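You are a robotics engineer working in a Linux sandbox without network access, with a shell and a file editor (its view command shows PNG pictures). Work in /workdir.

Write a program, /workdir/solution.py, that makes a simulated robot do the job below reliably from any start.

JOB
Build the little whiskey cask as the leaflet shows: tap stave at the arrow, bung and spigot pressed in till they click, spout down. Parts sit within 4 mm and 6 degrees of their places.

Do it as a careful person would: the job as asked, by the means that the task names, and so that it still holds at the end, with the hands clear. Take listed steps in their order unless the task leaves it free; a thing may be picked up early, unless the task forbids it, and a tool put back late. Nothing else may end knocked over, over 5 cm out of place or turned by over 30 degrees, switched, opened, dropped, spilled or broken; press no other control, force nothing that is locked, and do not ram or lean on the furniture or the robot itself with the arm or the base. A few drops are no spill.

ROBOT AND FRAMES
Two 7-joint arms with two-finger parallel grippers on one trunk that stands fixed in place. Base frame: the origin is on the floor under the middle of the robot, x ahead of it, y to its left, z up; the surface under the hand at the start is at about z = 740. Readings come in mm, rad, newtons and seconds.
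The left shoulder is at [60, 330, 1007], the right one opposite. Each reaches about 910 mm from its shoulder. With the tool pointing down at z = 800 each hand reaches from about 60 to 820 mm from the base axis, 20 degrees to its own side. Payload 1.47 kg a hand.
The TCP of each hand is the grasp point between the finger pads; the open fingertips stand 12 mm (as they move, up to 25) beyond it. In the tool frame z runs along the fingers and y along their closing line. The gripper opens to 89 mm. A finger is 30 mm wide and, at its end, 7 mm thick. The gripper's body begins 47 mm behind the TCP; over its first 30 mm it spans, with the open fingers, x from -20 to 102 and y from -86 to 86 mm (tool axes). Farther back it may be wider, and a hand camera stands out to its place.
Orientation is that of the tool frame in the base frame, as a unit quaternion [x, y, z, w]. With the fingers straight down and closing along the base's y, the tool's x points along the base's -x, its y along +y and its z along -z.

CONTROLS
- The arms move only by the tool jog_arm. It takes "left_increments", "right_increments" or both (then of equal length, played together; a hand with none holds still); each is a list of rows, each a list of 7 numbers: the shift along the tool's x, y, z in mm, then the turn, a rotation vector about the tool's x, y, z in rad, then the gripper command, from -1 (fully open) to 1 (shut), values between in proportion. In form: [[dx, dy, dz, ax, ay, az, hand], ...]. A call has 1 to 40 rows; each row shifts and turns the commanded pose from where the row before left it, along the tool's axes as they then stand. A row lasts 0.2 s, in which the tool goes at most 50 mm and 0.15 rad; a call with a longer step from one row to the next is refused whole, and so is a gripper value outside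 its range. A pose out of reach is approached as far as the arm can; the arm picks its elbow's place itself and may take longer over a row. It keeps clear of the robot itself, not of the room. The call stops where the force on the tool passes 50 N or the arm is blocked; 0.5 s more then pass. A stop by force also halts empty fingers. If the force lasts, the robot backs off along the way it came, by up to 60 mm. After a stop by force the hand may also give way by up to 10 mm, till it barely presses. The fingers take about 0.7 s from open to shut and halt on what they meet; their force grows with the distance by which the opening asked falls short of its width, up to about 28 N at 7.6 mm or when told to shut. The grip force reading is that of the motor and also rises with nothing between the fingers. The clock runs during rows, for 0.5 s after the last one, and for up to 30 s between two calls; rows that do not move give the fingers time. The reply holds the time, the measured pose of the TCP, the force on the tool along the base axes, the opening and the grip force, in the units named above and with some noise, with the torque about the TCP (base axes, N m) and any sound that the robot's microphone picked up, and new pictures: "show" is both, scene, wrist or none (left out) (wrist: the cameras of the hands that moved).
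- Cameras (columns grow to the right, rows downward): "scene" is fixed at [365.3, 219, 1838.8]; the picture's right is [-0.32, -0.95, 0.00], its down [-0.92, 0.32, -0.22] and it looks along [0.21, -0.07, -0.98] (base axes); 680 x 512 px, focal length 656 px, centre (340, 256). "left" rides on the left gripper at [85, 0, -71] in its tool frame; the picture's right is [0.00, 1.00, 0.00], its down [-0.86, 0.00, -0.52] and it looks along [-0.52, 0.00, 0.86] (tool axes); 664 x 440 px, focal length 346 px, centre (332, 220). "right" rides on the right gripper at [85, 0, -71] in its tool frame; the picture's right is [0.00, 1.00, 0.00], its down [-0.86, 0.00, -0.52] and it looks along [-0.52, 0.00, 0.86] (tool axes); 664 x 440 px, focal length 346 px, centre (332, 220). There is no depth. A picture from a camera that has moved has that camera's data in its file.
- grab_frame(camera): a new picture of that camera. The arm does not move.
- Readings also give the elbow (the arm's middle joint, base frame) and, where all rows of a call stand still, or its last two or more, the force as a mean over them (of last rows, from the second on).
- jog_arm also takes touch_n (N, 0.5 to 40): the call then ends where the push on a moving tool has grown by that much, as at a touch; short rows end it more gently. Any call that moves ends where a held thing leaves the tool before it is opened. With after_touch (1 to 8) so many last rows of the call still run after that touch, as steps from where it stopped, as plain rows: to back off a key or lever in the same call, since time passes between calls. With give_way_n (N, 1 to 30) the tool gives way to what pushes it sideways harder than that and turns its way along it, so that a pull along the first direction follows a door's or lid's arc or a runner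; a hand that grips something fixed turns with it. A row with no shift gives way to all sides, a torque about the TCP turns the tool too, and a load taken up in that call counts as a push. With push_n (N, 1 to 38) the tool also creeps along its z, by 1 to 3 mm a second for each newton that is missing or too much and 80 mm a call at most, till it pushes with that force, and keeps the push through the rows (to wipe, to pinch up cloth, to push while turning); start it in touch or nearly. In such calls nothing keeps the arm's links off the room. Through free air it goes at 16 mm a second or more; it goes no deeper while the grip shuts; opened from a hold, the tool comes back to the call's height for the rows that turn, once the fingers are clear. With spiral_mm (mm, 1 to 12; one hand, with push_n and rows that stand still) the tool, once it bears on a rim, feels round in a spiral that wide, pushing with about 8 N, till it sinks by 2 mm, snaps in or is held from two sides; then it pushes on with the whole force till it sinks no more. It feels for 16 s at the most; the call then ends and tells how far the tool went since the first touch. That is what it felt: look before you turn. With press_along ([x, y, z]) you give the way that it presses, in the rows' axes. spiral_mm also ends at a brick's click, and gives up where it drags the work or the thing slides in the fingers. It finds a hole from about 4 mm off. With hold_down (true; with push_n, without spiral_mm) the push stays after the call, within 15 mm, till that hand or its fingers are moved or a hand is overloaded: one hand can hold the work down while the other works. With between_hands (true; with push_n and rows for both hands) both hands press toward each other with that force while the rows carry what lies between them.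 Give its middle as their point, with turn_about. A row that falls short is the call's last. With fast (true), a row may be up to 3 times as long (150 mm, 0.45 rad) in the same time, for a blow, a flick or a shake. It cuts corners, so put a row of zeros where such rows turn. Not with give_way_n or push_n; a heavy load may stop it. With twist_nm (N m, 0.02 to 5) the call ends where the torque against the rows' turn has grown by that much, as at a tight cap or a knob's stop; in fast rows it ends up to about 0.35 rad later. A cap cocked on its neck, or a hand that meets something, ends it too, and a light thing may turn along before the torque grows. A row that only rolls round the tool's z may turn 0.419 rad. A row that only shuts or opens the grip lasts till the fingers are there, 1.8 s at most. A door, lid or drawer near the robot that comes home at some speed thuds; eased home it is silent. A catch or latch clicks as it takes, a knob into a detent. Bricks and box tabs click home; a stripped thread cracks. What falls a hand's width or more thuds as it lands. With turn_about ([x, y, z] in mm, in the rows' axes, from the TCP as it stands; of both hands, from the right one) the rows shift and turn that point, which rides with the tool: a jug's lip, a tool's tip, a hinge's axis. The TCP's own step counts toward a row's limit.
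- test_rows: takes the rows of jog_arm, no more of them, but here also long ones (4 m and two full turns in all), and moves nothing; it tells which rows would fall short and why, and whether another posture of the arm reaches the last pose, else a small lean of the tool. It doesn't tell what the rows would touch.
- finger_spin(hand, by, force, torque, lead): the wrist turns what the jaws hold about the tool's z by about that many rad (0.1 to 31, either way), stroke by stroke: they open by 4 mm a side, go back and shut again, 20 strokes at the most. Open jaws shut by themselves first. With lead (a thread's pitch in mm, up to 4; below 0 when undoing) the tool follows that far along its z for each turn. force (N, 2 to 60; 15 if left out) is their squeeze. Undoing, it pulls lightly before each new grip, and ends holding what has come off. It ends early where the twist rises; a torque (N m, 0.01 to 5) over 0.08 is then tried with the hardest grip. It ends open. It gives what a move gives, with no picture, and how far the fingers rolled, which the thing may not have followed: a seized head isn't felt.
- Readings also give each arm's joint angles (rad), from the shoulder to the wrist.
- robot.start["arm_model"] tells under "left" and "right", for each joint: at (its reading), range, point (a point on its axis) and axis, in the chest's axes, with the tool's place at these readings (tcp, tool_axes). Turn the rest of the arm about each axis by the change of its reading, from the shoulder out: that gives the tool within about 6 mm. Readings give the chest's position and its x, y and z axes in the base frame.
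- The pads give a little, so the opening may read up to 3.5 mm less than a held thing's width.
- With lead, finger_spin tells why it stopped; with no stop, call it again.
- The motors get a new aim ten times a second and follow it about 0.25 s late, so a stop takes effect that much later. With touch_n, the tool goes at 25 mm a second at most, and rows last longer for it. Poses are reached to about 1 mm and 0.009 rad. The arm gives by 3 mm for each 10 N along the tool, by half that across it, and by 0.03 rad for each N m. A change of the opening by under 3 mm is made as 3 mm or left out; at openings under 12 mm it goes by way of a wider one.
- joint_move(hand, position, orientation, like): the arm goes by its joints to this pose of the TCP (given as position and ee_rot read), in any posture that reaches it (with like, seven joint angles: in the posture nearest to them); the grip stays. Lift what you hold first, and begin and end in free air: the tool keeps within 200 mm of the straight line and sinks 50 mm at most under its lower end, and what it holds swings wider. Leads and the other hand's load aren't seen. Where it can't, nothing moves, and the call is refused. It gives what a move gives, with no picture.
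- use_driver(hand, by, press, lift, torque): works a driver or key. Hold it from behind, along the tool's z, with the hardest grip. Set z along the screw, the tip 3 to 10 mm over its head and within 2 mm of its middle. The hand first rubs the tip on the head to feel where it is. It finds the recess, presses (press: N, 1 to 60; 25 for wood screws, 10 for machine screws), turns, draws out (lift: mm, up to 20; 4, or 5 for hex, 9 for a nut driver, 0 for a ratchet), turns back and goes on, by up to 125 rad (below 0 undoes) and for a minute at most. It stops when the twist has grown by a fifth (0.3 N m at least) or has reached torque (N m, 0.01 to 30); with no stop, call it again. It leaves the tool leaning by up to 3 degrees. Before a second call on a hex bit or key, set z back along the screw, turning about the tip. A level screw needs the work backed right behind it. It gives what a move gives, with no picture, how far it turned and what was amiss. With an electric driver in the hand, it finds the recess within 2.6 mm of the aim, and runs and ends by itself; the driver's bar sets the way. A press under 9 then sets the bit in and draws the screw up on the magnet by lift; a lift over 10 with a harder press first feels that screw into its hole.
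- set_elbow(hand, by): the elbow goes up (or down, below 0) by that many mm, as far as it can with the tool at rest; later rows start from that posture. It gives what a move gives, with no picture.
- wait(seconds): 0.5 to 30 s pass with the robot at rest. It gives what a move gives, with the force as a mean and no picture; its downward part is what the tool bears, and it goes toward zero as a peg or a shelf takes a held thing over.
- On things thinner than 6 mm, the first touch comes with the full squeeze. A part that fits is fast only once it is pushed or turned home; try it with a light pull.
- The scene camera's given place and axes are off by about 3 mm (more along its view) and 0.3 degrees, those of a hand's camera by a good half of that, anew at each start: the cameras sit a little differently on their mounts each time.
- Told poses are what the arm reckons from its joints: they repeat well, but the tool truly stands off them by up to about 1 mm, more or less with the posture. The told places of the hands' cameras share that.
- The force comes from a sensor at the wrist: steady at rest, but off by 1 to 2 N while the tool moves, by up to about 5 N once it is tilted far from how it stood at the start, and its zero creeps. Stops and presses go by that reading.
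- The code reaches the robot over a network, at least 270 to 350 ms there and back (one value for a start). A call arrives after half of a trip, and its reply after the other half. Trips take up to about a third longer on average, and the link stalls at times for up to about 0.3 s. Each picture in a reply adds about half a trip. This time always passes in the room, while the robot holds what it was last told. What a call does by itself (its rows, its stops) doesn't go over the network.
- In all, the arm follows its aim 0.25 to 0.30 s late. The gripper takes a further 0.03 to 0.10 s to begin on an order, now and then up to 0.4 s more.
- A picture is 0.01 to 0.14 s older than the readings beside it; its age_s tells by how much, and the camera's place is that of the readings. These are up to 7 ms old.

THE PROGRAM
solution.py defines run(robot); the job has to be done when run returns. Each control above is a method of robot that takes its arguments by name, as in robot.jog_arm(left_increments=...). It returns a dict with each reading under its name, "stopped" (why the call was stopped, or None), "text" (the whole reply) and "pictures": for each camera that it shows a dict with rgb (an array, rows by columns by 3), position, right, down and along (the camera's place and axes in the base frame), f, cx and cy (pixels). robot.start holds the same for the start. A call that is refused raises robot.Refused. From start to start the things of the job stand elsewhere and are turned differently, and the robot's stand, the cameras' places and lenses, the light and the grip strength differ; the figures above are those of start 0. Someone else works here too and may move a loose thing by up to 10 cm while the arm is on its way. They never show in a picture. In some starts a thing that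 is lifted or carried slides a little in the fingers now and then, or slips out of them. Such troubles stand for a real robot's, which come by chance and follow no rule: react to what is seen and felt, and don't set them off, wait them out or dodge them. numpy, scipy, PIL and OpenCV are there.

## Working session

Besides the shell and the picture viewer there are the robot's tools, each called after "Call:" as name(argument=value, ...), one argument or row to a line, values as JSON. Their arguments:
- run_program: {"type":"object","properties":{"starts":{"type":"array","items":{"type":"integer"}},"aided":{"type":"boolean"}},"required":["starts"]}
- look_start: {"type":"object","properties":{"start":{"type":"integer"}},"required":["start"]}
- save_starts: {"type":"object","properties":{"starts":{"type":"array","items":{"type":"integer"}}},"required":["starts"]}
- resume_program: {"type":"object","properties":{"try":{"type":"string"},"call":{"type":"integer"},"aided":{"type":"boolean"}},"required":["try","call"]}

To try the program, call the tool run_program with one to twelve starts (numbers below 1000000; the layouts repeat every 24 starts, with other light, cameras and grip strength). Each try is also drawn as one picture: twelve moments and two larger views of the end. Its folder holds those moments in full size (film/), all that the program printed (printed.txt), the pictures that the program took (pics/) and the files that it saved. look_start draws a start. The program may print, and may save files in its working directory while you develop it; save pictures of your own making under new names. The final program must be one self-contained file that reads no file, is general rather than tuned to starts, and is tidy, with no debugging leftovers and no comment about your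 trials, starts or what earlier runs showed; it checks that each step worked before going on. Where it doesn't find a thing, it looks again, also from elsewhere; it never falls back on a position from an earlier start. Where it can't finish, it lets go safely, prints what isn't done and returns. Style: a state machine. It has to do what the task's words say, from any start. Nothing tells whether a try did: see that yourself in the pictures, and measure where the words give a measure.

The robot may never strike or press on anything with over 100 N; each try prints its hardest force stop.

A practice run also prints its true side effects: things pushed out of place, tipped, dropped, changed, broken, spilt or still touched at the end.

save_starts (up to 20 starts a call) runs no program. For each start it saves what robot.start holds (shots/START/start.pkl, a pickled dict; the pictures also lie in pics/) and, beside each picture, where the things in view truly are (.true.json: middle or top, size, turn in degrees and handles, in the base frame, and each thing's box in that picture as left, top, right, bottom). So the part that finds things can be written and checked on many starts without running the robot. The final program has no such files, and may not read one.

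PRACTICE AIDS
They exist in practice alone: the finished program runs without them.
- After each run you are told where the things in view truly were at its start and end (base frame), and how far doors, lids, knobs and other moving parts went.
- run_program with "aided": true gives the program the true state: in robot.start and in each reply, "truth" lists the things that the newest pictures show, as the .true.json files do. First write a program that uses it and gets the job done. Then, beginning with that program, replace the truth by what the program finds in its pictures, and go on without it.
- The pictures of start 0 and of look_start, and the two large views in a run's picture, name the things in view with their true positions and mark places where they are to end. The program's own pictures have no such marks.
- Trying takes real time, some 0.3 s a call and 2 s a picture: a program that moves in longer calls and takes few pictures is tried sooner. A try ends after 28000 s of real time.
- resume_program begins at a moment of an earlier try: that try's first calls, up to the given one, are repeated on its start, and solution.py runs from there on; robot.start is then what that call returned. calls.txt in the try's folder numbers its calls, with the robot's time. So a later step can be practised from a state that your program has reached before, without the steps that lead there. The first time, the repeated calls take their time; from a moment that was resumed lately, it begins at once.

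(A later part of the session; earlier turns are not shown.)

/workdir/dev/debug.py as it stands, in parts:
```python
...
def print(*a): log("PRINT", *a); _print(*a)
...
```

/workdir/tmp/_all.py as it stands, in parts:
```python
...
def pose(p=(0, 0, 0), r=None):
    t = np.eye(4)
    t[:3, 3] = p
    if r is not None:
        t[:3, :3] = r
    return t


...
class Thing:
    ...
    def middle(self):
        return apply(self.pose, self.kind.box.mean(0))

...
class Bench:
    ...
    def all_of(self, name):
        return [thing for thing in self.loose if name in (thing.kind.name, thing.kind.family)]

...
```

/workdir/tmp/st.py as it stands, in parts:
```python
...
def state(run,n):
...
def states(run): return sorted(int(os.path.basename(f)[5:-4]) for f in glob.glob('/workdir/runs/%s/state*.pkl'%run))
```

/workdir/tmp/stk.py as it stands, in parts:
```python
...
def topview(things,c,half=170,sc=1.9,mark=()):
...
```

```bash
cd /workdir; cat src/60_grasp.py
```

```text
# ---------------------------------------------------------------- ways to take hold of a thing

TIP_GAP = 1.2
FAIR = 20.0  # grasps that cost more are a last resort
RUN_UP = 6.0  # between the fingertips and a thing that they are to push
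SPAN = 62.0  # between two fingertips that press on a thing to slide it


class Grasp:
    """A way to hold a thing: the tool's pose in the thing's frame, the width it closes to, and what speaks against it.

    From a final grasp the thing can go into its place; from any other it has to be set down and taken anew.
    """

    def __init__(self, t, width, cost, final):
        self.pose, self.width, self.cost, self.final = t, width, cost, final
        self.opening = self.posture = self.above = self.poses = None


class Slide:
    """A way to slide a lying thing to a goal pose: pushed from behind, or pressed under two fingertips."""

    def __init__(self, shift, goal, cost, posture, above, poses, opening, pushed):
        self.shift, self.goal, self.cost, self.posture, self.above = shift, goal, cost, posture, above
        self.poses, self.opening, self.pushed = poses, opening, pushed


def pinch(point, across, way, width, cost=0.0, final=False):
    """The two grasps that close along across and reach along way with their fingertips to the point."""
    for sign in (1, -1):
        t = pose(point, frame(way, np.cross(sign * np.asarray(across, float), way)))
        yield Grasp(backed(t, fingertip(width)), width, cost, final)


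def leaning(corner, ahead, lean, width, cost, final):
    """Grasps from above that lean in a level direction, given by the fingertips' lower corner."""
    edge = np.cos(lean) * ahead + np.sin(lean) * Z
    return pinch(corner + 15.6 * edge * (1 if lean >= 0 else -1), np.cross(Z, ahead), np.sin(lean) * ahead - np.cos(lean) * Z,
                 width, cost, final)


def spun(grasps, count):
    return [Grasp(turn(2, 2 * np.pi * k / count) @ g.pose, g.width, g.cost, g.final) for g in grasps for k in range(count)]


def stave_grasps(aside):
    """By the faces of its top, so far aside of its middle, to set it in; by its edges or faces to move it."""
    grasps = [g for depth in (27, 21) for g in pinch((aside, -2.7, 62.5 - depth), Y, -Z, 11.6, (27 - depth) / 8, True)]
    for lean in rad([10, 30, 45, 60, 75, 90, 110, 130, 150]):
        for face, height in itertools.product((1, -1), (-44, -30, -18, -10, -3, 4, 11, 18, 25, 32, 40)):
            way = face * np.sin(lean) * Y - np.cos(lean) * Z
            cost = 1.5 + abs(height) / 80 + 0.8 * np.sin(lean) ** 4
            grasps += pinch((0, 2, height) + way * (12 / max(np.sin(lean), 0.5)), X, way, 44.0 - abs(height) / 14, cost)
    for lean, height in itertools.product(rad([-130, -80, -50, -25, 0, 25, 50, 80, 130]), (46, 16, -3, -40)):
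        way = np.sin(lean) * X - np.cos(lean) * Z
        grasps += pinch((0, -2, height) + way * 10, Y, way, 15.0 - abs(height) / 14, 1.8)
    return grasps


def hoop_grasps(radius):
    """By the wall."""
    return spun([g for lean in rad([0, -8, 8, -15, 15]) for g in
                 leaning(np.array([radius - 2.2, 15.6 * np.cos(lean) * (-1 if lean >= 0 else 1), 2.6 - 5 * abs(lean)]),
                         Y, lean, 4.4, 8 * abs(lean), True)], 16)


def head_grasps():
    """By the knob; or, to turn it over, by the plug on its underside."""
    grasps = [g for lean in rad([0, 12, 24, 36, 48]) for g in
              leaning(np.array([0, -max(2.3, 15.6 - 26 * lean), 15.6]), Y, lean, 31.8, 1.5 * lean, True)]
    for lean in rad([38, 50, 62]):
        grasps += [Grasp(turn(0, np.pi) @ g.pose, g.width, g.cost, False) for g in leaning(-6.7 * Z, Y, lean, 81.5, 2, False)]
    return spun(grasps, 12)


def bung_grasps():
    """By the cap, the fingers clear of the shank, to set it in; else across its middle or by its ends."""
    grasps = []
    for lean in rad([0, 15, 30, 45, 60, 75]):
        grasps += leaning(np.array([0, -max(4, 15.6 - 22 * lean), 1.5 - 6 * lean]), Y, lean, 23.4, 1.2 * lean, True)
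    for lean in rad([45, 70, 90, 110, 135, 160, 180]):
        way = np.sin(lean) * Y - np.cos(lean) * Z
        grasps += pinch(6.5 * Z + 9 * way, X, way, 23.4, 1.5)
    for aside in (-10, 10):
        grasps += pinch((0, 9, 6.5 + aside), X, Y, 23.4, 2)
    for aside in (0, -8, 8, -13, 13):
        grasps += pinch((aside, 8, 0.5), Z, Y, 29, 1.8 + abs(aside) / 10)
    return spun(grasps, 24)


def spigot_grasps():
    """By the sides of its body, clear of the shank, to set it in; else by its sides or its ends."""
    grasps = []
    for lean, back in itertools.product(rad([0, 8, 16, 24, 32]), (0, 6, 12)):
        corner = np.array([-3 - back - 31.2 * np.cos(lean), 0, -6.4])
        grasps += leaning(corner, X, lean, 15.6, back / 10 + lean, True)
    for lean in rad(np.arange(0, 360, 22.5)):
        ways = np.sin(lean) * X - np.cos(lean) * Z, np.sin(lean) * Y - np.cos(lean) * Z
        grasps += pinch(-13.5 * X + 6 * ways[0], Y, ways[0], 15.6, 1.5)
        grasps += pinch(-4.8 * X + 6 * ways[1], X, ways[1], 44.4, 2.5)
    return grasps


@functools.cache
def grasps_of(kind, aside=0.0):
    makers = {"stave": lambda: stave_grasps(aside), "hoop": lambda: hoop_grasps(kind.box[1, 0]),
              "head": head_grasps, "bung": bung_grasps, "spigot": spigot_grasps}
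    return makers[kind.family]()


def squared(kind, t):
    """A tool's pose in a round thing's frame, spun so that it closes along the thing's x."""
    return turn(2, -bearing(t[:3, 1])) @ t if kind.round else t


def bite(kind, grasp):
    """The grasp centred on what lies between its pads, with the poorness of that hold added to its cost; or None."""
    points, tip = apply(inv(grasp.pose), kind.skin), fingertip(grasp.width)
    points = points[(np.abs(points[:, 0]) < 16.5) & (np.abs(points[:, 1]) < grasp.width / 2 + 7)
                    & (points[:, 2] < tip + 0.7) & (points[:, 2] > tip - 39)]
    sure = points[(np.abs(points[:, 0]) < 14.5) & (points[:, 2] < tip - 2.2)]
    if len(sure) < 10:
        return None
    low, high = sure[:, 1].min(), sure[:, 1].max()
    give = 1.5 if kind.family == "hoop" else 0.45
    patches = [sure[np.abs(sure[:, 1] - side) < give][:, ::2] for side in (low, high)]
    spread = min(norm(np.ptp(patch, axis=0)) for patch in patches)
    depth = min(tip - patch[:, 1].min() for patch in patches)
    askew = norm(np.maximum(0, np.maximum(patches[0].min(0) - patches[1].max(0), patches[1].min(0) - patches[0].max(0))))
    snag = np.ptp(points[:, 1]) - (high - low)  # by how much wider it is just at the pads' edges
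    if snag > 3 or askew > 2 or not -7 < high - low - grasp.width < 3:
        return None
    cost = grasp.cost + 6 / (spread + 2) + 0.2 * max(0, 7 - depth) + max(0, snag - give)
    cost += FAIR * (kind.family == "stave" and grasp.width > 30 and high - low < grasp.width - 4)  # only on the slopes of its edges
    return Grasp(grasp.pose @ pose(Y * (low + high) / 2), high - low, cost, grasp.final)


def fitted_in(thing, grasp, room):
    """The grasp drawn back as far as the fingers need, with the widest opening that has room; or None."""
    best, steepness = None, max(0.4, -(thing.pose @ grasp.pose)[2, 2])
    for play in (16, 9, 5):
        g, opening = grasp.pose, min(WIDE, grasp.width + play)
        for _ in range(5):
            gap = room.fingers(thing.pose @ g, opening, grasp.width - 2)
            if gap > TIP_GAP - 0.1:
                break
            g = backed(g, max((TIP_GAP - gap) / steepness, 1.5 * (gap < 0.5)))
        held = bite(thing.kind, Grasp(g, grasp.width, grasp.cost + 0.15 * grasp.final * apart(g, grasp.pose)[0], grasp.final))
        if held is None:
            continue
        tool, held.opening = thing.pose @ held.pose, min(WIDE, held.width + play)
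        beside = min(room.fingers(backed(tool, by), held.opening) for by in (3, 20, 45))
        if room.fingers(tool, held.opening, held.width - 2) > 0.6 and beside > 0.8:
            held.cost += 2.5 / min(beside, 3.5) + 4 / play
            if best is None or held.cost < best.cost:
                best = held
            if beside > 3:
                break
    return best


def way_out(thing, room, tool, width):
    """The first shift by which the thing comes free of its neighbours: upward, or else out from under them; or None."""
    near = apply(inv(thing.pose), room.patch(thing.middle, thing.kind.size / 2 + 50, fine=True).T)
    low, high = thing.kind.box + (2.0 if thing.kind.size < 100 else 4.0) * np.array([[1], [-1]])
    if thing.kind.family == "stave":
        high[1] = 0.5
    near = near[~((near > low) & (near < high)).all(1) & (norm(near) < thing.kind.size / 2 + 55)]

    def passes(shifts):
        swept = near - (shifts @ thing.pose[:3, :3])[:, None]
        return ((swept > low) & (swept < high)).all(2).any(0).sum() < 3

    steps, ways = np.arange(3, 40, 3)[:, None], [Z, -tool[:3, 2], thing.pose[:3, 2] * np.sign(thing.pose[2, 2])]
    for way in ways[::-1] if thing.tilt < 0.3 else ways:
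        if way[2] > 0.4 and passes(steps * way):
            return 25 * way
    for length, angle in itertools.product((24, 48), np.arange(8) * np.pi / 4):
        shift = length * heading(bearing(-thing.pose[:3, 0]) + angle) + Z
        if (passes(np.r_[steps / 39 * shift, shift + 2 * steps * Z])
                and all(room.fingers(t, width) > 0.5 for t in line(tool, shifted(tool, shift), 8))):
            return shift
    return None


def with_moves(arm, thing, grasp, room):
    """Adds the moves in and out to a fitted grasp; gives whether the arm can make them."""
    tool, kind = thing.pose @ grasp.pose, thing.kind
    gap = min(room.body(backed(tool, by), grasp.opening) for by in (0, 35, 70))
    own = min(box_distance(body_boxes(grasp.width), grasp.pose, kind.dots.T, 5) - 3,
              box_distance(finger_boxes(grasp.opening), grasp.pose, kind.skin.T, 2))
    shift = way_out(thing, room, tool, grasp.width) if gap > 1.5 and own > 0.3 else None
    if shift is None:
        return False
    grasp.above, free = backed(tool, 75), shifted(tool, shift)
    inward = unit((arm.chain.shoulder - tool[:3, 3]) * (1, 1, 0))
    for rise, back in ((50, 0), (50, 15), (90, 0), (90, 30), (130, 0), (130, 40), (50, 0)):
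        grasp.poses = [tool, free, shifted(free, rise * Z + back * inward)]
        if room.load(grasp.poses[2], Thing(kind, inv(grasp.pose))) > 20 and arm.chain.slack(grasp.poses[2]) > 8:
            break
    gap = min(gap, *(room.body(t, grasp.width) for t in line(tool, grasp.poses[2], 35)))
    grasp.posture, cost = arm.posture(room, grasp.above, grasp.poses) if gap > 1.5 else (None, np.inf)
    grasp.cost += cost + 4 / np.clip(gap, 1.5, 12) - 0.33
    return grasp.posture is not None


def best_grasp(arm, thing, grasps, room, finish, ceiling=np.inf):
    """The cheapest grasp that the arm can take, counting what finish says it costs to go on from it; or None."""
    tools = thing.pose @ np.array([grasp.pose for grasp in grasps])
    possible = (tools[:, 2, 2] < -0.25) & (arm.chain.slack(tools @ pose(-3 * Z)) > 0)
    queue = [(grasps[k].cost + 1.2 + arm.shuns(tools[k]), k, 0, grasps[k]) for k in np.flatnonzero(possible)]
    heapq.heapify(queue)
    while queue and queue[0][0] < ceiling:
        _, k, stage, grasp = heapq.heappop(queue)
        if stage == 0:
            grasp = fitted_in(thing, grasp, room) if room.body(backed(tools[k], 12), grasp.width + 5, 5) > 0 else None
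            if grasp is None:
                continue
            grasp.cost += arm.shuns(tools[k])
        elif stage == 1:
            if not with_moves(arm, thing, grasp, room):
                continue
        elif stage == 2:
            grasp.cost += finish(grasp)
        else:
            return grasp
        heapq.heappush(queue, (grasp.cost, k, stage + 1, grasp))
    return None


def propped_by(thing, others):
    """Whether the thing would stay as it is with only the bench and these others to rest on."""
    skin = thing.skin[::2]
    touching = skin[:, 2] < TABLE + 2.5
    for other in others:
        if norm(other.middle - thing.middle) < (other.kind.size + thing.kind.size) / 2:
            touching |= other.kind.tree.query(apply(inv(other.pose), skin), distance_upper_bound=2.8)[0] < 2.8
    toward = (skin[touching] - thing.middle)[:, :2] @ ring(1, 0, 12)[:, :2].T
    return touching.any() and toward.max(0).min() > -1.5


# ---------------------------------------------------------------- sliding a thing to where it can be taken

def slid(thing, angle, shift, share=1.0):
    """The motion that turns a thing about its upright middle and shifts it."""
    return pose(thing.middle + share * shift) @ turn(2, share * angle) @ pose(-thing.middle)


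def press_points(thing, shift):
    """Pairs of points on top of a lying thing for two fingertips, with a cost for each pair."""
    if thing.kind.family == "stave":
        across = unit(np.cross(thing.pose[:3, 2], Z))
        pairs = [(apply(thing.pose, np.outer((middle - SPAN / 2, middle + SPAN / 2), Z)) - 7 * across * (across @ unit(shift)),
                  abs(middle) / 25) for middle in (0, -22, 22)]
    else:
        radius = thing.kind.box[1, 0] - (1.2 if thing.kind.family == "hoop" else 10)
        pairs = [(thing.middle + radius * heading(angle + np.arcsin(SPAN / 2 / radius) * np.array([-1, 1])), 0)
                 for angle in np.arange(8) * np.pi / 4]
    skin = thing.skin
    for points, cost in pairs:
        points[:, 2] = [skin[norm((skin - point)[:, :2]) < 3, 2].max(initial=0) for point in points]
        if abs(points[0, 2] - points[1, 2]) < 0.4 * SPAN and points[:, 2].min() > TABLE:
            yield points, cost


def drag_moves(arm, thing, angle, shift, room):
    """The handiest Slide that turns and shifts the thing so under two fingertips, or None."""
    count = int(max(norm(shift) / 3, abs(angle) / 0.055)) + 1
    motions = np.array([slid(thing, angle, shift, k / count) for k in range(count + 1)])
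    options, best = [], None
    for (a, b), cost in press_points(thing, shift):
        along = unit(b - a)
        aside = unit(np.cross(along, Z))
        for lean, sign in itertools.product(rad([-52, -36, -20, 20, 36, 52]), (1, -1)):
            way = np.sin(lean) * aside + np.cos(lean) * np.cross(along, aside)
            r = frame(way, np.cross(sign * along, way))
            tool = pose((a + b) / 2, r) @ pose((15.5 * np.sign(r[2, 0]), 0, -fingertip(SPAN - 7)))
            options.append((cost + abs(abs(lean) - 0.5) + arm.shuns(tool), motions @ tool))
    for cost, poses in sorted(options, key=lambda option: option[0]):
        if (best is None or cost < best.cost) and arm.chain.slack(poses).min() > 4:
            some = list(poses[np.unique(np.linspace(0, count, 5).astype(int))])
            above, away = (shifted(backed(t, 45), 35 * Z) for t in (poses[0], poses[-1]))
            if all(room.fingers(t, SPAN - 7) > 2 and room.body(t, SPAN - 7) > 6 for t in [above, *some, away]):
                q, extra = arm.posture(room, above, some + [away])
                if q is not None and (best is None or cost + extra < best.cost):
                    best = Slide(shift, motions[-1] @ thing.pose, cost + extra, q, above, [*poses, away], SPAN - 7, False)
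    return best if best and best.cost < 6 else None


@functools.cache
def finger_ends(opening):
    points = surface_points(box_quads(finger_boxes(opening)), 2.0)
    return points[points[:, 2] > fingertip(opening) - 32]


def push_poses(thing, shift, room):
    """Tool poses with the fingertips RUN_UP behind the end or edge of a thing, with their cost and opening."""
    way, under = unit(shift), thing.middle * (1, 1, 0)
    axes = np.c_[way, np.cross(Z, way), Z]
    skin = (thing.skin - under) @ axes
    back = skin[skin[:, 0] < skin[:, 0].min() + 3]
    leans = rad([0, -18, 18, -34, 34, -48, 48])
    stances = [(lean, turn(1, lean), opening) for lean in leans for opening in ((45.0,) if np.ptp(skin[:, 1]) > 80 else (0.0, 14.0))]
    stances += [(lean, turn(0, lean) @ turn(2, np.pi / 2), 0.0) for lean in leans]
    for (lean, stance, opening), half in itertools.product(stances, QUARTERS[::2]):
        r = (stance @ turn(0, np.pi) @ half)[:3, :3]
        tips = finger_ends(opening) @ r.T
        for floor in (TABLE, TABLE + 6):
            height = floor + 2.2 - tips[:, 2].min()
            level = tips[(tips[:, 2] + height > back[:, 2].min() - 3) & (tips[:, 2] + height < back[:, 2].max() + 1)]
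            front = level[level[:, 0] > level[:, 0].max(initial=-np.inf) - 2]
            if len(front) and np.ptp(front[:, 1]) > 9:
                place = (back[:, 0].min() - RUN_UP - front[:, 0].max(), -(front[:, 1].min() + front[:, 1].max()) / 2, height)
                tool = pose(under + axes @ place, axes @ r)
                if all(room.fingers(t, opening) > 1.5 for t in [tool, *line(tool, shifted(tool, shift + RUN_UP * way), 15)]):
                    yield abs(lean) + 20 / np.ptp(front[:, 1]), tool, opening
                    break


def push_moves(arm, thing, shift, room):
    """The handiest Slide that pushes a thing so far along or across itself, or None."""
    best = None
    for cost, start, opening in sorted(push_poses(thing, shift, room), key=lambda option: option[0]):
        cost, end = cost + arm.shuns(start), shifted(start, shift + RUN_UP * unit(shift))
        above, away = (shifted(backed(t, 25), 45 * Z) for t in (start, shifted(end, -RUN_UP * unit(shift))))
        poses = [start, end, away]
        if (best is None or cost < best.cost) and arm.chain.slack(np.array([above, *poses])).min() > 4:
            own = min(box_distance(finger_boxes(opening), inv(thing.pose) @ t, thing.kind.skin.T, 3) for t in line(above, start, 8))
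            if own > 1 and all(room.body(t, opening) > 6 for t in [above, *line(start, end, 30), *poses]):
                q, extra = arm.posture(room, above, poses)
                if q is not None and (best is None or cost + extra < best.cost):
                    best = Slide(shift, shifted(thing.pose, shift), cost + extra, q, above, poses, opening, True)
    return best if best and best.cost < 8 else None


def best_slide(arm, thing, grasps, room, plan):
    """A slide after which plan finds a grasp; failing that, one that brings the thing nearer; or None."""
    stave, small, options = thing.kind.family == "stave", thing.kind.size < 100, []
    dots = apply(thing.pose, thing.kind.dots * (0.85 if stave else 1, 1, 1))  # a stave's edges may brush past things
    sunk = np.maximum(room.buried(dots), 0)
    tips = np.array([apply(g.pose, grid((-12, 12), (-g.width / 2 - 8, g.width / 2 + 8), [fingertip(g.width) - 7])) for g in grasps])
    held, costs = np.array([g.pose for g in grasps]), np.array([g.cost for g in grasps])
    # Pressed fingertips draw a thing only over the bare bench, and turn it for certain only where it rocks under both.
    on_bench = room.buried(thing.middle * (1, 1, 0) + (TABLE + 3) * Z) < 0
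    turning = 1 if stave and thing.pose[2, 1] < 0 else 5
    ways = ring(1, 0, 12) @ about(2, bearing(thing.pose[:3, 0 if thing.kind.family == "spigot" else 2])).T
    moves = [(0, length * way, True) for length in (14, 35, 70, 110) for way in ways[::3] if stave or small]
    moves += [(angle, shift, False) for angle in rad([0, -30, 30, -55, 55] if stave else [0]) if on_bench and not small
              for shift in [np.zeros(3)] + [length * way for length in (14, 35, 70, 110) for way in ways]]
    for angle, shift, pushed in moves:
        path = [apply(slid(thing, angle, shift, share), dots) for share in np.linspace(0.1, 1, 10)]
        buried = room.buried(np.array(path))
        if (angle or shift.any()) and ((buried > np.maximum(2.5, sunk.max() + 1)).sum(1) <= 2).all():
            goal = slid(thing, angle, shift) @ thing.pose
            tools = goal @ held
            fine = (arm.chain.slack(tools) > 12) & (tools[:, 2, 2] < -0.55) & (room.buried(apply(goal, tips)).max(1) < 0)
            nearer = norm((thing.middle - arm.chain.shoulder)[:2]) - norm((thing.middle + shift - arm.chain.shoulder)[:2])
            cost = costs[fine].min() + 6 / np.sqrt(fine.sum()) if fine.any() else 20 - nearer / 10
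            options.append((cost + turning * abs(angle) + norm(shift) / 70 + 2 * (not pushed), angle, shift, pushed, nearer))
    fallback, tries = None, 0
    for _, angle, shift, pushed, nearer in sorted(options, key=lambda option: option[0])[:70]:
        slide = push_moves(arm, thing, shift, room) if pushed else drag_moves(arm, thing, angle, shift, room)
        if slide is not None:
            if tries < 12 and plan(Thing(thing.kind, slide.goal)) is not None:
                return slide
            tries += 1
            fallback = slide if fallback is None and (nearer > 25 or not on_bench and norm(shift) > 50) else fallback
            if tries >= 12 and fallback is not None:
                break
    return fallback
```

```bash
cd /workdir; sed -n 258,282p src/70_bench.py; cat src/30_find.py
```

```text
        return new.score > least and agreed

    def recheck(self, thing, views, least=0.22):
        """Whether the views leave a thing where it was; its pose follows what they show of a small shift."""
        screens, core = self.screens(thing), thing.core
        shown = sum(sample(v.open, v.project(core[~v.hidden(core, screens)])).sum() for v in views) / len(core)
        if shown < 0.9:
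            return True
        new = refined(thing.kind, thing.pose, views, screens, np.minimum(NEARBY, thing.kind.slack).tolist(), tint=GLARE / 2)
        if new.score > max(0.45, 0.8 * thing.score) and thing not in self.built.values():
            thing.pose = new.pose
        return new.score > least

    def move_stand(self, t):
        motion = t @ inv(self.stand)
        for thing in (self.fixed["stand"], *self.built.values()):
            thing.pose = motion @ thing.pose

    def watch(self, arm):
        """Has the arm's camera watch the stand from its own side, and follows the stand if that has shifted."""
        stand, sign, posted = self.fixed["stand"], np.sign(arm.chain.shoulder[1]), arm.post is not None
        eyes = [(stand.pose[:3, 3] + heading(sign * angle) * out + 0.58 * out * Z, abs(angle - 1.95) + (out - 345) / 60)
                for angle in (1.95, 1.7, 2.2, 1.45) for out in (345, 420)]
        view = arm.snap() if posted else self.look(arm, stand.pose[:3, 3] + (-45, -20 * sign, 120), eyes, self.things)
        if view is None:
# ---------------------------------------------------------------- finding things

ANY = (-9, 9)
OAK = ((0.055, 0.5), (-0.08, 9), ANY)
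PALE_OAK = ((0.035, 0.25), (-0.1, 0.25), ANY)
GREY = ((-9, -0.06), (-9, -0.15), (-9, 1.6))
UMBER = ((-0.11, 0.14), (-9, -0.07), (-9, 1.6))
PAPER = ((-9, -0.04), (-9, -0.1), (0.6, 9))
IRON = ((-9, 0.08), (-9, 0.15), ANY, (-9, 0.8))
COPPER = ((0.15, 9), (0.03, 9), ANY)
BRASS = ((-0.1, 0.3), (0.22, 9), ANY)
BOSS_BRASS = ((-0.1, 0.3), (0.4, 9), ANY)
LABEL = ((-0.2, 0.3), (0.12, 9), ANY)
WALNUT = ((0.04, 0.4), (-9, -0.02), ANY)
QUARTERS = [turn(2, k * np.pi / 2) for k in range(4)]


class Kind:
    """What a thing looks like: its shape, a rough outline for searching, and points of its core with their colour.

    rests are the poses in which it stands on the bench; a loose thing may also lie any other way.
    """

    def __init__(self, name, shape, rough, colour, core, rests=(SAME,), flips=(SAME,), loose=True, cell=4.0):
        self.name, self.shape, self.rough, self.colour = name, shape, rough, colour
        self.core, self.rests, self.flips = np.array(core, np.float32), np.array(rests), flips
        self.loose, self.cell = loose, cell
        self.family = name.split()[-1]
        self.round = self.family in ("hoop", "head", "bung")
        self.slack = FREE if loose else FLAT
        self.box = np.array([shape.corners.min(0), shape.corners.max(0)])
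        self.size = norm(self.box[1] - self.box[0])

    def skin(self):
        """Points all over the surface, closely enough spaced to keep a finger clear of it."""
        return surface_points(self.shape.quads, 2.0 if self.size < 400 else 7.0)

    def dots(self):
        """Fewer of them, enough for the gripper's body and the arm."""
        return thinned(self.skin, 6.0)

    def tree(self):
        return cKDTree(self.skin)


class Thing:
    """A thing of a kind at a pose, with the share of its edges that the pictures bore out."""

    def __init__(self, kind, t, score=0.0):
        self.kind, self.pose, self.score = kind, t, score
        self.laid = False  # whether the robot has laid it down where it is

    @property
    def middle(self):
        return apply(self.pose, self.kind.box.mean(0))

    @property
    def quads(self):
        return self.kind.shape.placed(self.pose)

    @property
    def core(self):
        return apply(self.pose, self.kind.core)

    @property
    def skin(self):
        return apply(self.pose, self.kind.skin)

    @property
    def dots(self):
        return apply(self.pose, self.kind.dots)

    @property
    def tilt(self):
        return np.arccos(np.clip(self.pose[2, 2], -1, 1))


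def surface_points(quads, spacing):
    points = []
    for a, b, c, d in quads:
        u, v = grid(*(np.linspace(0, 1, int(length / spacing) + 2)
                      for length in (max(norm(b - a), norm(c - d)), max(norm(d - a), norm(c - b))))).T[..., None]
        points.append((a + (b - a) * u) * (1 - v) + (d + (c - d) * u) * v)
    return thinned(np.concatenate(points), spacing / 2)


def thinned(points, cell):
    return points[np.unique(np.floor(points / cell).astype(np.int64) @ (1, 4099, 4099 ** 2), return_index=True)[1]]


def quads_of(things):
    return np.concatenate([np.zeros((0, 4, 3))] + [thing.quads for thing in things])


def hoop_kind(name, radius, colour):
    return Kind(name, Shape(hoop_rings(radius), spacing=7), Shape(hoop_rings(radius, 16), spacing=25), colour,
                ring(radius - 1.2, 6.3, 12), cell=3.0)


def stave_kind(name, shape):
    return Kind(name, shape, Shape(block((-20.5, 20.5), (-7.5, 3.5), (-62.5, 62.5)), spacing=18), OAK,
                grid((-13, 13), [-2], (-54, 54, 0, -27, 27)),
                rests=[pose(8.5 * Z, about(0, np.pi / 2)), pose(6 * Z, about(0, -np.pi / 2)), pose(65 * Z)],
                flips=(SAME, turn(1, np.pi), pose(-4 * Y) @ turn(2, np.pi), pose(-4 * Y) @ turn(0, np.pi)))


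KINDS = {kind.name: kind for kind in (
    Kind("stand", STAND, Shape(block((-69, 94), (-69, 69), (10, 11)), lathe([(45.9, 41), (45.9, 41.6)], 8), spacing=16), GREY,
         np.r_[grid((-60, 60, 84), (-58, 58), [11]), ring(55, 38, 6)], flips=QUARTERS, loose=False, cell=6.0),
    Kind("rack", RACK, Shape(block((-100, 100), (-106, 106), (5, 6)),
                             *(block((x - 11, x + 11), (y - 26, y + 26), (20, 21)) for x, y in SOCKETS), spacing=30), UMBER,
         grid((-88, 88, -40, 40), (-94, 94, -30, 30), [6]), flips=QUARTERS, loose=False, cell=6.0),
    Kind("holder", HOLDER, Shape(block((-29.5, 29.5), (-49.5, 49.5), (4, 5)), lathe([(8.5, 21), (8.5, 22)], 8) - 28 * Y, spacing=10),
         UMBER, grid((-23, 23), (-43, 43, 0), [5]), flips=(SAME, turn(2, np.pi)), loose=False),
    Kind("leaflet", LEAFLET, LEAFLET, PAPER,
         [(-96 + 0.581 * (z - 4), y, z) for z in (9, 70, 130) for y in (-204, 204, 0)], loose=False, cell=6.0),
    stave_kind("oak stave", STAVE),
    stave_kind("tap stave", TAP_STAVE),
    hoop_kind("iron hoop", 60.5, IRON),
    hoop_kind("copper hoop", 57.8, COPPER),
    hoop_kind("brass hoop", 55.2, BRASS),
    Kind("head", HEAD, Shape(lathe([(52.4, 9), (52.4, 14), (15.9, 14), (15.9, 28.3), (8, 28.3), (8, 25)], 12), spacing=27), PALE_OAK,
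         np.r_[ring(43, 11, 8), ring(13, 12, 3)], rests=[SAME, pose(28.3 * Z, about(0, np.pi))], flips=(SAME, pose(22 * Z) @ turn(0, np.pi))),
    Kind("bung", BUNG, Shape(lathe([(7.4, -13.5), (7.4, 0), (11.7, 0), (11.7, 14)], 8), spacing=7), WALNUT,
         np.r_[ring(8, 4, 3), ring(-8, 10, 3)],
         rests=[pose(11.7 * Z, about(0, np.pi / 2)), pose(15 * Z, about(0, np.pi)), pose(22 * Z)],
         flips=(SAME, turn(0, np.pi), pose(14 * Z) @ turn(0, np.pi)), cell=2.5),
    Kind("spigot", SPIGOT, Shape(block((-27, 0), (-7.3, 7.3), (-7.2, 7.2)), block((0, 17), (-3.6, 3.6), (-3.6, 3.6)),
                                 block((-26, -5), (-2.7, 2.7), (14, 21)), spacing=7), BRASS,
         [(-22, 0, 0), (12, 0, 0), (-5, 4, -2), (-5, -4, -2), (-20, 4, -2), (-20, -4, -2)],
         rests=[pose(35 * Z), pose(7.8 * Z, about(0, np.pi / 2)), pose(7.8 * Z, about(0, -np.pi / 2))],
         flips=[turn(0, k * np.pi / 2) for k in range(4)], cell=2.5),
)}


class Hull:
    """The cells of a box that have the kind's colour in all views in which no known stave hides them."""

    def __init__(self, kind, views, low, high, known=(), crowded=False):
        self.low, self.cell, self.crowded = np.asarray(low, np.float32), kind.cell, crowded
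        self.count = np.ceil((np.asarray(high) - low) / self.cell).astype(int) + 1
        self.values, layers = np.zeros(self.count, np.float32), [self.layers(kind, v, known) for v in views]
        for first in range(0, self.count[0], 16):
            index = np.indices((min(16, self.count[0] - first), *self.count[1:]), np.int16).reshape(3, -1).T + np.int16((first, 0, 0))
            doubt, seen = np.zeros((2, len(index)), np.float32)
            for v, image in zip(views, layers):
                cells = self.low + index * np.float32(self.cell)
                values = sample(image, v.project(cells))
                values *= values[:, 2:] * norm(cells - v.eye.astype(np.float32))[:, None] < 1
                keep = doubt + values[:, 0] < 2.5
                index, doubt, seen = index[keep], (doubt + values[:, 0])[keep], (seen + values[:, 1])[keep]
            self.values[tuple(index.T)] = np.exp(-doubt * 3 / np.clip(seen, 1, 4)) * (seen > min(2, len(views)) - 0.5)
        self.points = (self.low + np.argwhere(self.values > 0.6) * self.cell).astype(np.float32)
        self.explain(kind, views, known)

    @staticmethod
    def layers(kind, view, known):
        """For each pixel: what speaks against the colour, whether it shows the room, and one over the distance of a known stave."""
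        misfit = cv2.erode(view.misfit(kind.colour), np.ones((3, 3), np.uint8))
        behind = np.zeros_like(misfit)
        for thing in sorted(known, key=lambda thing: -norm(thing.middle - view.eye)):
            if thing.kind.family == "stave":
                behind[view.mask(thing.quads, 2)] = 1 / (norm(thing.middle - view.eye) + 35)
        return cv2.merge([misfit, view.open, behind])

    def explain(self, kind, views, known):
        """Keeps as points only the cells whose colour the known things don't account for in two views.

        With crowded, it drops only the cells that lie right at the known things.
        """
        if self.crowded:
            tree = cKDTree(np.concatenate([thing.dots for thing in known]))
            self.points = self.points[tree.query(self.points, distance_upper_bound=7)[0] > 6]
            return
        bare = np.zeros(len(self.points))
        cover = quads_of([thing for thing in known if thing.kind.name not in ("rack", "holder")])
        for v in views:
            own = (v.misfit(kind.colour) < 0.3) & (v.open > 0) & ~v.mask(cover, 3)
            bare += sample(own.astype(np.float32), v.project(self.points))
        self.points = self.points[bare > min(2, len(views)) - 0.5]

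    def solid_points(self):
        """The points that lie in a lump of some size."""
        near = cKDTree(self.points).query_ball_point(self.points, 3 * self.cell, return_length=True)
        return self.points[near > 60].astype(float)

    def at(self, points):
        index = np.round((points - self.low) / self.cell).astype(int)
        within = ((index >= 0) & (index < self.count)).all(-1)
        return self.values[tuple(np.clip(index, 0, self.count - 1).T)] * within


def seed_poses(kind, hull, random, count):
    """Random poses whose cores lie in the hull."""
    rests = kind.rests[random.integers(len(kind.rests), size=count)]
    r = about(2, random.uniform(-np.pi, np.pi, count)) @ rests[:, :3, :3]
    free = random.random(count) < 0.7 * kind.loose
    r[free] = Rotation.from_rotvec(random.normal(size=(free.sum(), 3)) * random.choice([0.15, 0.5, 1.5], (free.sum(), 1))
                                   ).as_matrix() @ r[free]
    r = r.astype(np.float32)
    p = hull.points[random.integers(len(hull.points), size=count)] + random.uniform(-0.5, 0.5, (count, 3)) * kind.cell
    p -= np.einsum("nij,nj->ni", r, kind.core[random.integers(len(kind.core), size=count)])
    p[~free, 2] = TABLE + rests[~free, 2, 3]
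    lack = np.zeros(count)
    for k, point in enumerate(kind.core):
        lack += 1 - hull.at(p + r @ point)
        keep = lack < 0.7 + (0.2 if kind.loose else 0.55) * k
        p, r, lack = p[keep], r[keep], lack[keep]
    return p.astype(np.float32), r, -lack


def merit(kind, p, r, views):
    """How well each of many poses matches the views, by rough outline and colour."""
    if len(p) > 1500:
        return np.concatenate([merit(kind, p[k:k + 1500], r[k:k + 1500], views) for k in range(0, len(p), 1500)])
    rough = kind.rough
    level = np.sum(rough.normals * rough.points, axis=2)[:, None]
    turned = r.transpose(0, 2, 1)
    points = p[:, None] + rough.points.astype(np.float32) @ turned
    ahead = points + rough.tangents.astype(np.float32) @ turned
    core = p[:, None] + kind.core @ turned
    edge, shown, misfit, seen = np.zeros((4, len(p)))
    for v in views:
        values = sample(cv2.merge([v.misfit(kind.colour), v.open]), v.project(core)).sum(1)
        misfit += values[:, 0]
        seen += values[:, 1]
        k = np.flatnonzero(values[:, 1] > 1)
        facing = np.einsum("nj,nji->ni", v.eye - p[k], r[k]) @ rough.normals.transpose(0, 2, 1) > level
        i, j = np.nonzero((facing[0] != facing[1]) & rough.convex)
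        uv = v.project(points[k[i], j])
        along = v.project(ahead[k[i], j]) - uv
        weights = rough.weights[j] * sample(v.open, uv) * norm(along)
        uv[:, 1] += v.size[1] * (np.round(bearing(along) * 8 / np.pi) % 8)
        edge += np.bincount(k[i], weights * sample(v.nearness, uv) / 255, len(p))
        shown += np.bincount(k[i], weights, len(p))
    sunk = np.maximum(0, TABLE - 3 - points[..., 2].min(1))
    return edge / (shown + 10) - 0.8 * (misfit + 1) / (seen + 1) - 0.03 * sunk


def best_apart(p, scores, cell, each, most):
    """The indices of the best scores, with at most so many in each cell of space."""
    order = np.argsort(-scores)
    keys = np.floor(p[order] / cell).astype(np.int64) @ (1, 4099, 4099 ** 2)
    by_cell = np.argsort(keys, kind="stable")
    rank = np.empty(len(p), int)
    rank[by_cell] = np.arange(len(p)) - np.searchsorted(keys[by_cell], keys[by_cell])
    return order[rank < each][:most]


def likely_poses(kind, views, hull, random, most):
    """The poses that a random search and some hill climbing leave over, best first."""
    count = int(np.clip(len(hull.points) * 100, 6e4, 5e5))
    p, r, scores = (np.concatenate(parts) for parts in zip(*(seed_poses(kind, hull, random, count // 6) for _ in range(6))))
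    if not len(p):
        return []
    k = best_apart(p, scores, kind.size / 10, 40, 8000)
    p, r, scores = p[k], r[k], merit(kind, p[k], r[k], views)
    freedom = np.array([1, 1, 1, 1, 1, 1] if kind.loose else [1, 1, 0, 0, 0, 1])
    for reach, kept in zip((4, 4, 3, 3, 2, 2, 1.5, 1.5, 1, 1), (300, 200, 150, 120, 100, 80, 70, 60, 60, 60)):
        k = best_apart(p, scores, kind.size / 8, 4, kept)
        p, r, scores = p[k], r[k], scores[k]
        steps = random.normal(size=(len(p), 14, 6)) * freedom * (random.random((len(p), 14, 6)) < 0.5)
        steps *= reach * min(1, kind.size / 70) * np.r_[1, 1, 1, [3 / kind.size] * 3]
        steps[:, 0] = 0
        p = (p[:, None] + steps[..., :3]).reshape(-1, 3).astype(np.float32)
        r = (Rotation.from_rotvec(steps[..., 3:].reshape(-1, 3)).as_matrix() @ np.repeat(r, 14, 0)).astype(np.float32)
        scores = merit(kind, p, r, views)
        k = scores.reshape(-1, 14).argmax(1) + 14 * np.arange(len(p) // 14)
        p, r, scores = p[k], r[k], scores[k]
    poses = []
    for k in np.argsort(-scores):
        t = pose(p[k], Rotation.from_matrix(r[k]).as_matrix())
        if len(poses) < most and all(gap(kind, t, other) > kind.size / 15 for other in poses):
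            poses.append(t)
    return poses


def gap(kind, a, b):
    """How far the kind's core at one pose is from its core at another, whichever way round."""
    return norm(apply(a, kind.core)[:, None] - apply(b, kind.core)).min(1).mean()


def colour_share(colour, points, views, screens):
    """The share of the points that show the colour where nothing hides them."""
    misfit = seen = 0.0
    for v in views:
        uv = v.project(points[~v.hidden(points, screens)])
        misfit += sample(v.misfit(colour), uv).sum()
        seen += sample(v.open, uv).sum()
    return 1 - (misfit + 0.5) / (seen + 0.5)


def refined(kind, t, views, screens, slack=None, axes=np.eye(3), tint=0.0):
    """The thing at the pose that a fit from t reaches; its score counts edges and colour, of which tint is granted."""
    views = [v for v in views if v.inside(v.project(apply(t, kind.core))).any()]
    fitted, share, total = fit(kind.shape, t, views, slack or kind.slack, screens=screens, axes=axes)
    thing = Thing(kind, fitted)
    height = apply(fitted, kind.shape.corners)[:, 2].min() - TABLE
    if height > -5:
        thing.score = share * total / (total + 15) * min(1, tint + 1.15 * colour_share(kind.colour, thing.core, views, screens))
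        thing.pose = shifted(fitted, -height * Z) if height < 2 and slack is not IN_HAND else fitted
    return thing


def settled(kind, t, views, screens, tint=0.0):
    """The best fit near t, whichever way round; a weak one is tried again from poses around it."""
    best = max((refined(kind, t @ flip, views, screens, tint=tint) for flip in kind.flips), key=lambda thing: thing.score)
    random = np.random.default_rng(0)
    for k in range(12 * kind.loose):
        if best.score > 0.66:
            break
        jolt = nudged(SAME, random.normal(size=6) * (1.5, 1.5, 1.5, 0.03, 0.03, 0.2))
        thing = refined(kind, best.pose @ kind.flips[k % len(kind.flips)] @ jolt, views, screens, tint=tint)
        if thing.score > best.score:
            best = thing
    if kind.family == "hoop" and best.tilt > np.pi / 2:
        best.pose = best.pose @ pose(kind.box[1, 2] * Z) @ turn(0, np.pi)
    if kind.round and np.sin(best.tilt) > 0.25:
        best.pose = pose(best.pose[:3, 3], frame(best.pose[:3, 2], np.cross(Z, best.pose[:3, 2])))
    return best


def overlap(a, b):
    """Whether two things would take up the same room."""
    return (norm(a.core[:, None] - b.core).min(1) < 9).sum() > 2 or norm(a.middle - b.middle) < 9


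def find(kind, views, low, high, known=(), most=1, least=0.5, crowded=False):
    """Up to so many things of the kind in a box of space, besides the known things."""
    random = np.random.default_rng(len(known) + len(views))
    hull = Hull(kind, views, low, high, known, crowded)
    found, misses = [], 0
    while len(found) < most and misses < 3 and len(hull.points) > 3:
        others = list(known) + found
        tried = [refined(kind, t, views, quads_of(others)) for t in likely_poses(kind, views, hull, random, 6 + 2 * (most - len(found)))]
        before = len(found)
        tried.sort(key=lambda thing: -thing.score)
        for thing in tried:
            others = list(known) + found
            if len(found) == most or thing.score < 0.75 * max(least, tried[0].score):
                break
            if not any(overlap(thing, other) for other in others if other.kind.loose):
                thing = settled(kind, thing.pose, views, quads_of(others))
                if thing.score > least and not any(overlap(thing, other) for other in others if other.kind.loose):
                    found.append(thing)
        misses += len(found) == before
        hull.explain(kind, views, list(known) + found)
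    return found
```

```bash
cd /workdir; cp -r src tmp/src_024; cat tmp/ed.py; cat tmp/t3.py; cat tmp/t7.py | head -50; cat tmp/st.py; grep -n "LEAFLET" src/10_shapes.py; cat src/50_move.py | sed -n 1,110p
```

```text
def sub(f, a, b, n=1):
    f = f if '/' in f else '/workdir/src/' + f + ('' if f.endswith('.py') else '.py')
    s = open(f).read()
    assert s.count(a) >= 1 and (n == 0 or s.count(a) == n), (f, s.count(a), a[:70])
    open(f, 'w').write(s.replace(a, b))
def between(f, a, z, b):
    """replace from the start of a up to (not including) z"""
    f = f if '/' in f else '/workdir/src/' + f + ('' if f.endswith('.py') else '.py')
    s = open(f).read()
    assert s.count(a) == 1, (f, s.count(a), a[:70])
    i = s.index(a); j = s.index(z, i + len(a)) if z else len(s)
    open(f, 'w').write(s[:i] + b + s[j:])
from st import *
from why import why
import _all,collections
C=collections.Counter()
def spy(name):
    old=getattr(_all,name)
    def f(arm,thing,*a):
        r=old(arm,thing,*a);C[name,bool(r)]+=1
        if r: L.append((name[:4],round(np.degrees(a[0])) if name[0]=='d' else 0,r.shift[:2].round().tolist()))
        return r
    setattr(_all,name,f)
spy('push_moves');spy('drag_moves')
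for run in ('024_start363','024_start378','024_start383'):
    n=states(run)[-3];j,st=state(run,n)
    for t in j.all_of('stave'):
        C.clear();L=[];t0=time.time();s=j.plan_slide(j.left,t,True)
        room=j.room(j.left,[t],alone=True)
        print(run[-3:],t.middle.round(),why(j,j.left,t),dict(C),L[:14],s and s.shift,'sunk %.1f'%room.buried(apply(t.pose,t.kind.dots*(.85,1,1))).max(),'%.0fs'%(time.time()-t0))
from st import *
run='024_start383';n=states(run)[0];j,_=state(run,n);V=views(run,0,28);L=j.fixed['leaflet'];scr=j.screens(L)
for by in range(-120,41,10):
    t=refined(L.kind,L.pose@pose(by*Y),V,scr);print('%d:%.0f/%.2f'%(by,t.pose[1,3],t.score),end=' ')
print()
import re
for r in sorted(glob.glob('/workdir/runs/02[34]_*')):
    run=os.path.basename(r);S=states(run);out=[]
    for a,b in zip(S,S[1:]):
        j,st=state(run,a)
        if st=='survey' and j.due is not None and j.due>0 and len(out)<3:
            V=views(run,a+1,b);kind=KINDS[STEPS[j.due]];p=Thing(kind,j.place(j.due));j2,_=state(run,b)
            if len(V)<8: continue
            near=[t for t in j2.things if t.kind.family==kind.family and norm(t.middle-p.middle)<25]
            t=refined(kind,p.pose,V,j2.screens(*near),NEARBY)
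            out.append('%d s%d %.2f(%.0f)%s'%(a,j.due,t.score,j.misplaced(j.due,t)[0],' near %.2f'%near[0].score if near else ''))
    print(run[-3:],' | '.join(out),flush=True)
"""load a dumped state into a dry job"""
from dry import *
def state(run,n):
    r=Fake();j=Job(r);r.job=j;r.state=None
    st,_,d,arms,fixed,loose,built=pickle.load(open('/workdir/runs/%s/state%04d.pkl'%(run,n),'rb'));un=lambda p:Thing(KINDS[p[0]],p[1],p[2])
    j.left.reading.update(d.pop("reading")); j.hand=getattr(j,d.pop("hand")); j.action=Grasp(SAME,0,0,d.pop("final"))
    j.__dict__.update(d); j.home=d.get("home",{12:d.get("bung_home",12 in built),13:13 in built}); j.fixed={p[0]:un(p) for p in fixed}; j.loose=[un(p) for p in loose]; j.built={k:un(p) for k,p in built.items()}
    j.set_bounds()
    for a in (j.left,j.right):
        a.camera,a.mount,a.post,a.aim,a.opening,held,a.held_width=arms[a.side][:7]; a.held=held and un(held)
    return j,st
def view(run,n):
    d=pickle.load(open('/workdir/runs/%s/v%03d.pkl'%(run,n),'rb'));t=d['told'];rgb=cv2.imdecode(d['png'],1)
    c=d.get('lens') or LENS(run,d['side'])
    v=View(dict(position=t[:3,3],along=t[:3,2],right=t[:3,0],rgb=rgb,f=c[0],cx=c[1],cy=c[2]),inv(t)@d['pose'],[d['screens']]);v.rgb=rgb;v.d=d
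    return v
def LENS(run,side):
    import json
    for f in sorted(glob.glob('/workdir/runs/%s/pics/*%s*.json'%(run,side))):
        c=json.load(open(f));return c['f'],c['cx'],c['cy']
def views(run,a,b):
    ns=sorted(int(os.path.basename(f)[1:-4]) for f in glob.glob('/workdir/runs/%s/v*.pkl'%run));return [view(run,n) for n in ns if a<=n<=b]
def states(run): return sorted(int(os.path.basename(f)[5:-4]) for f in glob.glob('/workdir/runs/%s/state*.pkl'%run))
105:LEAFLET = Shape([block((-96, -95), (-210, 210), [4])[0], block((54, 55), (-210, 210), [262])[0]], spacing=10)
# ---------------------------------------------------------------- moving an arm

class Trouble(Exception):
    """A step didn't work out; the job goes on by looking again."""


class Arm:
    """One arm: its readings, its camera, what it holds, and its moves."""

    def __init__(self, robot, side, reading):
        self.robot, self.side, self.reading = robot, side, reading
        self.chain = Chain(side, reading)
        self.camera = inv(self.tool) @ camera_pose(reading["pictures"][side])
        self.mount = np.eye(4)  # the camera's true pose in its told frame
        self.post = None  # the same, trued up on the stand, for as long as the arm stays still to watch
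        self.aim, self.landings = self.tool, 2  # the commanded pose, and how many free moves bear it out
        self.trail = []  # the poses that lead back into free air
        self.opening = WIDE
        self.held = None  # a Thing with its pose in the tool's frame
        self.held_width = 0.0
        self.clicked = False
        self.failures = []  # tool poses at which taking hold went wrong
        self.other = None

    @property
    def tool(self):
        return pose(self.reading[self.side + "_position"], Rotation.from_quat(self.reading[self.side + "_ee_rot"]).as_matrix())

    @property
    def q(self):
        return np.array(self.reading[self.side + "_joint angles"], float)

    @property
    def width(self):
        return float(np.clip(self.reading[self.side + "_width"], 0, WIDE))

    @property
    def force(self):
        return np.array(self.reading[self.side + "_force"], float)

    @property
    def holds(self):
        return self.held is not None and self.width > 0.45 * self.held_width - 1

    @property
    def busy(self):
        """Whether the hand holds something or is down among the things, so that it can't make way."""
        return bool(self.held or self.trail)

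    @property
    def load(self):
        """What it holds, in the base frame."""
        return Thing(self.held.kind, self.tool @ self.held.pose, self.held.score)

    def boxes(self):
        return np.concatenate([finger_boxes(self.width), body_boxes(self.width)])

    def shuns(self, t):
        """What it costs to try again much as before."""
        return 3.0 * sum(np.dot(apart(t, failed), (1, 60)) < 25 for failed in self.failures)

    def crowded(self, postures):
        """Whether the other arm is in the way of the postures."""
        (mine, radii), (theirs, more) = self.chain.balls(np.array(postures), True), self.other.chain.balls(self.other.q, True)
        return (norm(mine[..., None, :] - theirs) - radii[:, None] - more).min() < 15

    def call(self, control, **arguments):
        try:
            reply = getattr(self.robot, control)(**arguments)
        except self.robot.Refused as refusal:
            raise Trouble(f"{control} was refused: {refusal}")
        self.reading.update({name: value for name, value in reply.items() if name != "pictures"})
        if any(sound in str(reply.get("heard")) for sound in ("click", "snap")):
            self.clicked = self.other.clicked = True
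        self.post = None
        return reply

    def check_hold(self):
        if self.held is not None and not self.holds:
            raise Trouble(f"the {self.held.kind.name} slipped out of the {self.side} hand")

    def snap(self):
        """A new view from the hand's camera, with both hands and the other arm screened off."""
        picture = self.robot.grab_frame(camera=self.side)["pictures"][self.side]
        tool = camera_pose(picture) @ inv(self.camera)
        self.reading[self.side + "_position"] = tool[:3, 3]
        self.reading[self.side + "_ee_rot"] = Rotation.from_matrix(tool[:3, :3]).as_quat()
        centres, radii = self.other.chain.balls(self.other.q)
        cubes = centres[:, None] + 0.8 * radii[:, None, None] * np.array([[-1], [1]])
        screens = [apply(self.tool, box_quads(self.boxes()[:11])), box_quads(cubes), apply(self.other.tool, box_quads(self.other.boxes()))]
        return View(picture, self.mount if self.post is None else self.post, screens)

    def jog(self, poses, **options):
        """Plays the poses as rows; gives the reason of a stop, or None."""
        grip = float(np.clip(1 - 2 * self.opening / WIDE, -1, 1))
        for first in range(0, len(poses), 40):
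            some = poses[first:first + 40]
            steps = [inv(a) @ b for a, b in zip([self.aim] + some, some)]
            rows = [[*step[:3, 3].tolist(), *Rotation.from_matrix(step[:3, :3]).as_rotvec().tolist(), grip] for step in steps]
            stopped = self.call("jog_arm", **{self.side + "_increments": rows}, **options)["stopped"]
            # Each move lands a little off at random, so the commanded pose is reckoned and only eased toward the reading.
            astray = stopped or "push_n" in options or apart(self.tool, some[-1])[0] > 3
            self.landings = 0 if astray else self.landings + 1
            self.aim = nudged(some[-1], offset(some[-1], self.tool) * max(0.3, 1 / (self.landings + 1)))
            self.check_hold()
            if stopped:
                return stopped
        return None

    def move(self, goal, stride=40.0, exact=False):
```

```bash
cd /workdir/tmp; cat stk.py; cat why.py; ls ../runs/024_start378/*.jpg | head -3; ls ../runs/024_start378 | grep -v pkl | grep -v "^d" | head
```

```text
from dry import *
def topview(things,c,half=170,sc=1.9,mark=()):
    n=int(2*half*sc);im=np.full((n,n,3),235,np.uint8)
    P=lambda p:np.stack([(c[1]+half-p[...,1])*sc,(c[0]+half-p[...,0])*sc],-1)
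    Q=[]
    for t in things:
        col={'oak stave':(60,120,190),'tap stave':(40,180,230),'rack':(90,90,90),'stand':(130,110,100),'leaflet':(255,255,255),'bung':(40,40,160)}.get(t.kind.name,(120,160,120))
        for q in t.quads:
            nn=unit(np.cross(q[2]-q[0],q[3]-q[1]))
            if nn[2]>0: Q.append((q[:,2].mean() if t.kind.loose else q[:,2].min()-3,q,np.array(col)*(0.55+0.45*abs(nn@unit([.4,.3,.8])))))
    for z,q,col in sorted(Q,key=lambda a:a[0]): cv2.fillConvexPoly(im,np.round(P(q)*4).astype(np.int32),col.tolist(),cv2.LINE_AA,2)
    for y in(330,-330):cv2.circle(im,tuple(P(np.array([60,y*1.])).astype(int).tolist()),int(715*sc),(0,0,255),1)
    return im
if __name__=='__main__':
    ims=[]
    for lay,c in((1,(695,360)),(5,(779,73)),(10,(728,19))):
        T=[Thing(KINDS[n],t) for n,t in pickle.load(open('stuck%d.pkl'%lay,'rb'))]
        ims.append(topview(T,c,150,1.6))
    cv2.imwrite('a.png',np.hstack(ims))
from dry import *
import collections
def why(j,arm,thing,extra=(),without=()):
    room=j.room(arm,[thing,*without],extra,alone=True);G=grasps_of(thing.kind);C=collections.Counter();best=[]
    for g in G:
        tool=thing.pose@g.pose
        if tool[2,2]>=-0.25: continue
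        if arm.chain.slack(tool@pose(-3*Z))<=0: C['reach']+=1;continue
        if room.body(backed(tool,12),g.width+5,5)<=0: C['body']+=1;continue
        f=fitted_in(thing,g,room)
        if f is None: C['fit']+=1;continue
        if not with_moves(arm,thing,f,room): C['moves']+=1;continue
        C['ok']+=1;best.append(round(f.cost,1))
    return dict(C),sorted(best)[:4]
if __name__=='__main__':
  for lay in (5,10):
    j=make(lay);b=j.all_of('bung')[0];print(lay,b.middle,b.pose[:3,2],[(t.kind.name,t.middle.round()) for t in j.things if norm(t.middle-b.middle)<150])
    cask=[Thing(KINDS[STEPS[s]],j.place(s)) for s in range(12)]
    for arm in(j.left,j.right):
        print(' ',arm.side,why(j,arm,b),'| cask',why(j,arm,b,cask),'| no spigot',why(j,arm,b,(),j.all_of('spigot')))
    print('hemmed',[t.kind.name for t in j.hemmed_in()])
../runs/024_start378/d040_refit.jpg
../runs/024_start378/d055_load.jpg
../runs/024_start378/d061_load.jpg
calls.txt
film
film.png
log.txt
pics
printed.txt
solution.py
```

```bash
cd /workdir/tmp; cat > t8.py <<'E'
from st import *
from stk import topview
ims=[]
for run in ('024_start363','024_start378','024_start383'):
    n=states(run)[-3];j,st=state(run,n);S=j.all_of('stave');c=np.mean([t.middle for t in S],0)
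    print(run,st,j.due,'rack',j.fixed['rack'].middle.round(),'leaf',j.fixed['leaflet'].pose[:3,3].round())
    for t in S: print('   ',t.middle.round(),'axis',t.pose[:3,2].round(2),'y',t.pose[:3,1].round(2),'%.2f'%t.score)
    ims.append(topview(j.things,c-(50,0,0),190,1.35))
cv2.imwrite('a.png',np.hstack(ims))
E
python3 t8.py
```

```text
024_start363 survey 7 rack [650. 286. 751.] leaf [915.  73. 740.]
    [771. 314. 749.] axis [-0.05 -1.    0.02] y [-0.08 -0.02 -1.  ] 0.65
024_start378 survey 6 rack [737. 352. 751.] leaf [959. 110. 740.]
    [856. 397. 751.] axis [0.08 0.99 0.11] y [-0.16  0.13 -0.98] 0.64
    [925. 448. 750.] axis [ 1.   -0.09 -0.02] y [0.02 0.   1.  ] 0.60
024_start383 survey 6 rack [649. 335. 751.] leaf [912. 180. 740.]
    [767. 401. 750.] axis [ 0.1  -0.99 -0.14] y [-0.12  0.12 -0.98] 0.56
    [826. 375. 750.] axis [ 0.99 -0.08 -0.15] y [-0.16 -0.03 -0.99] 0.59
```

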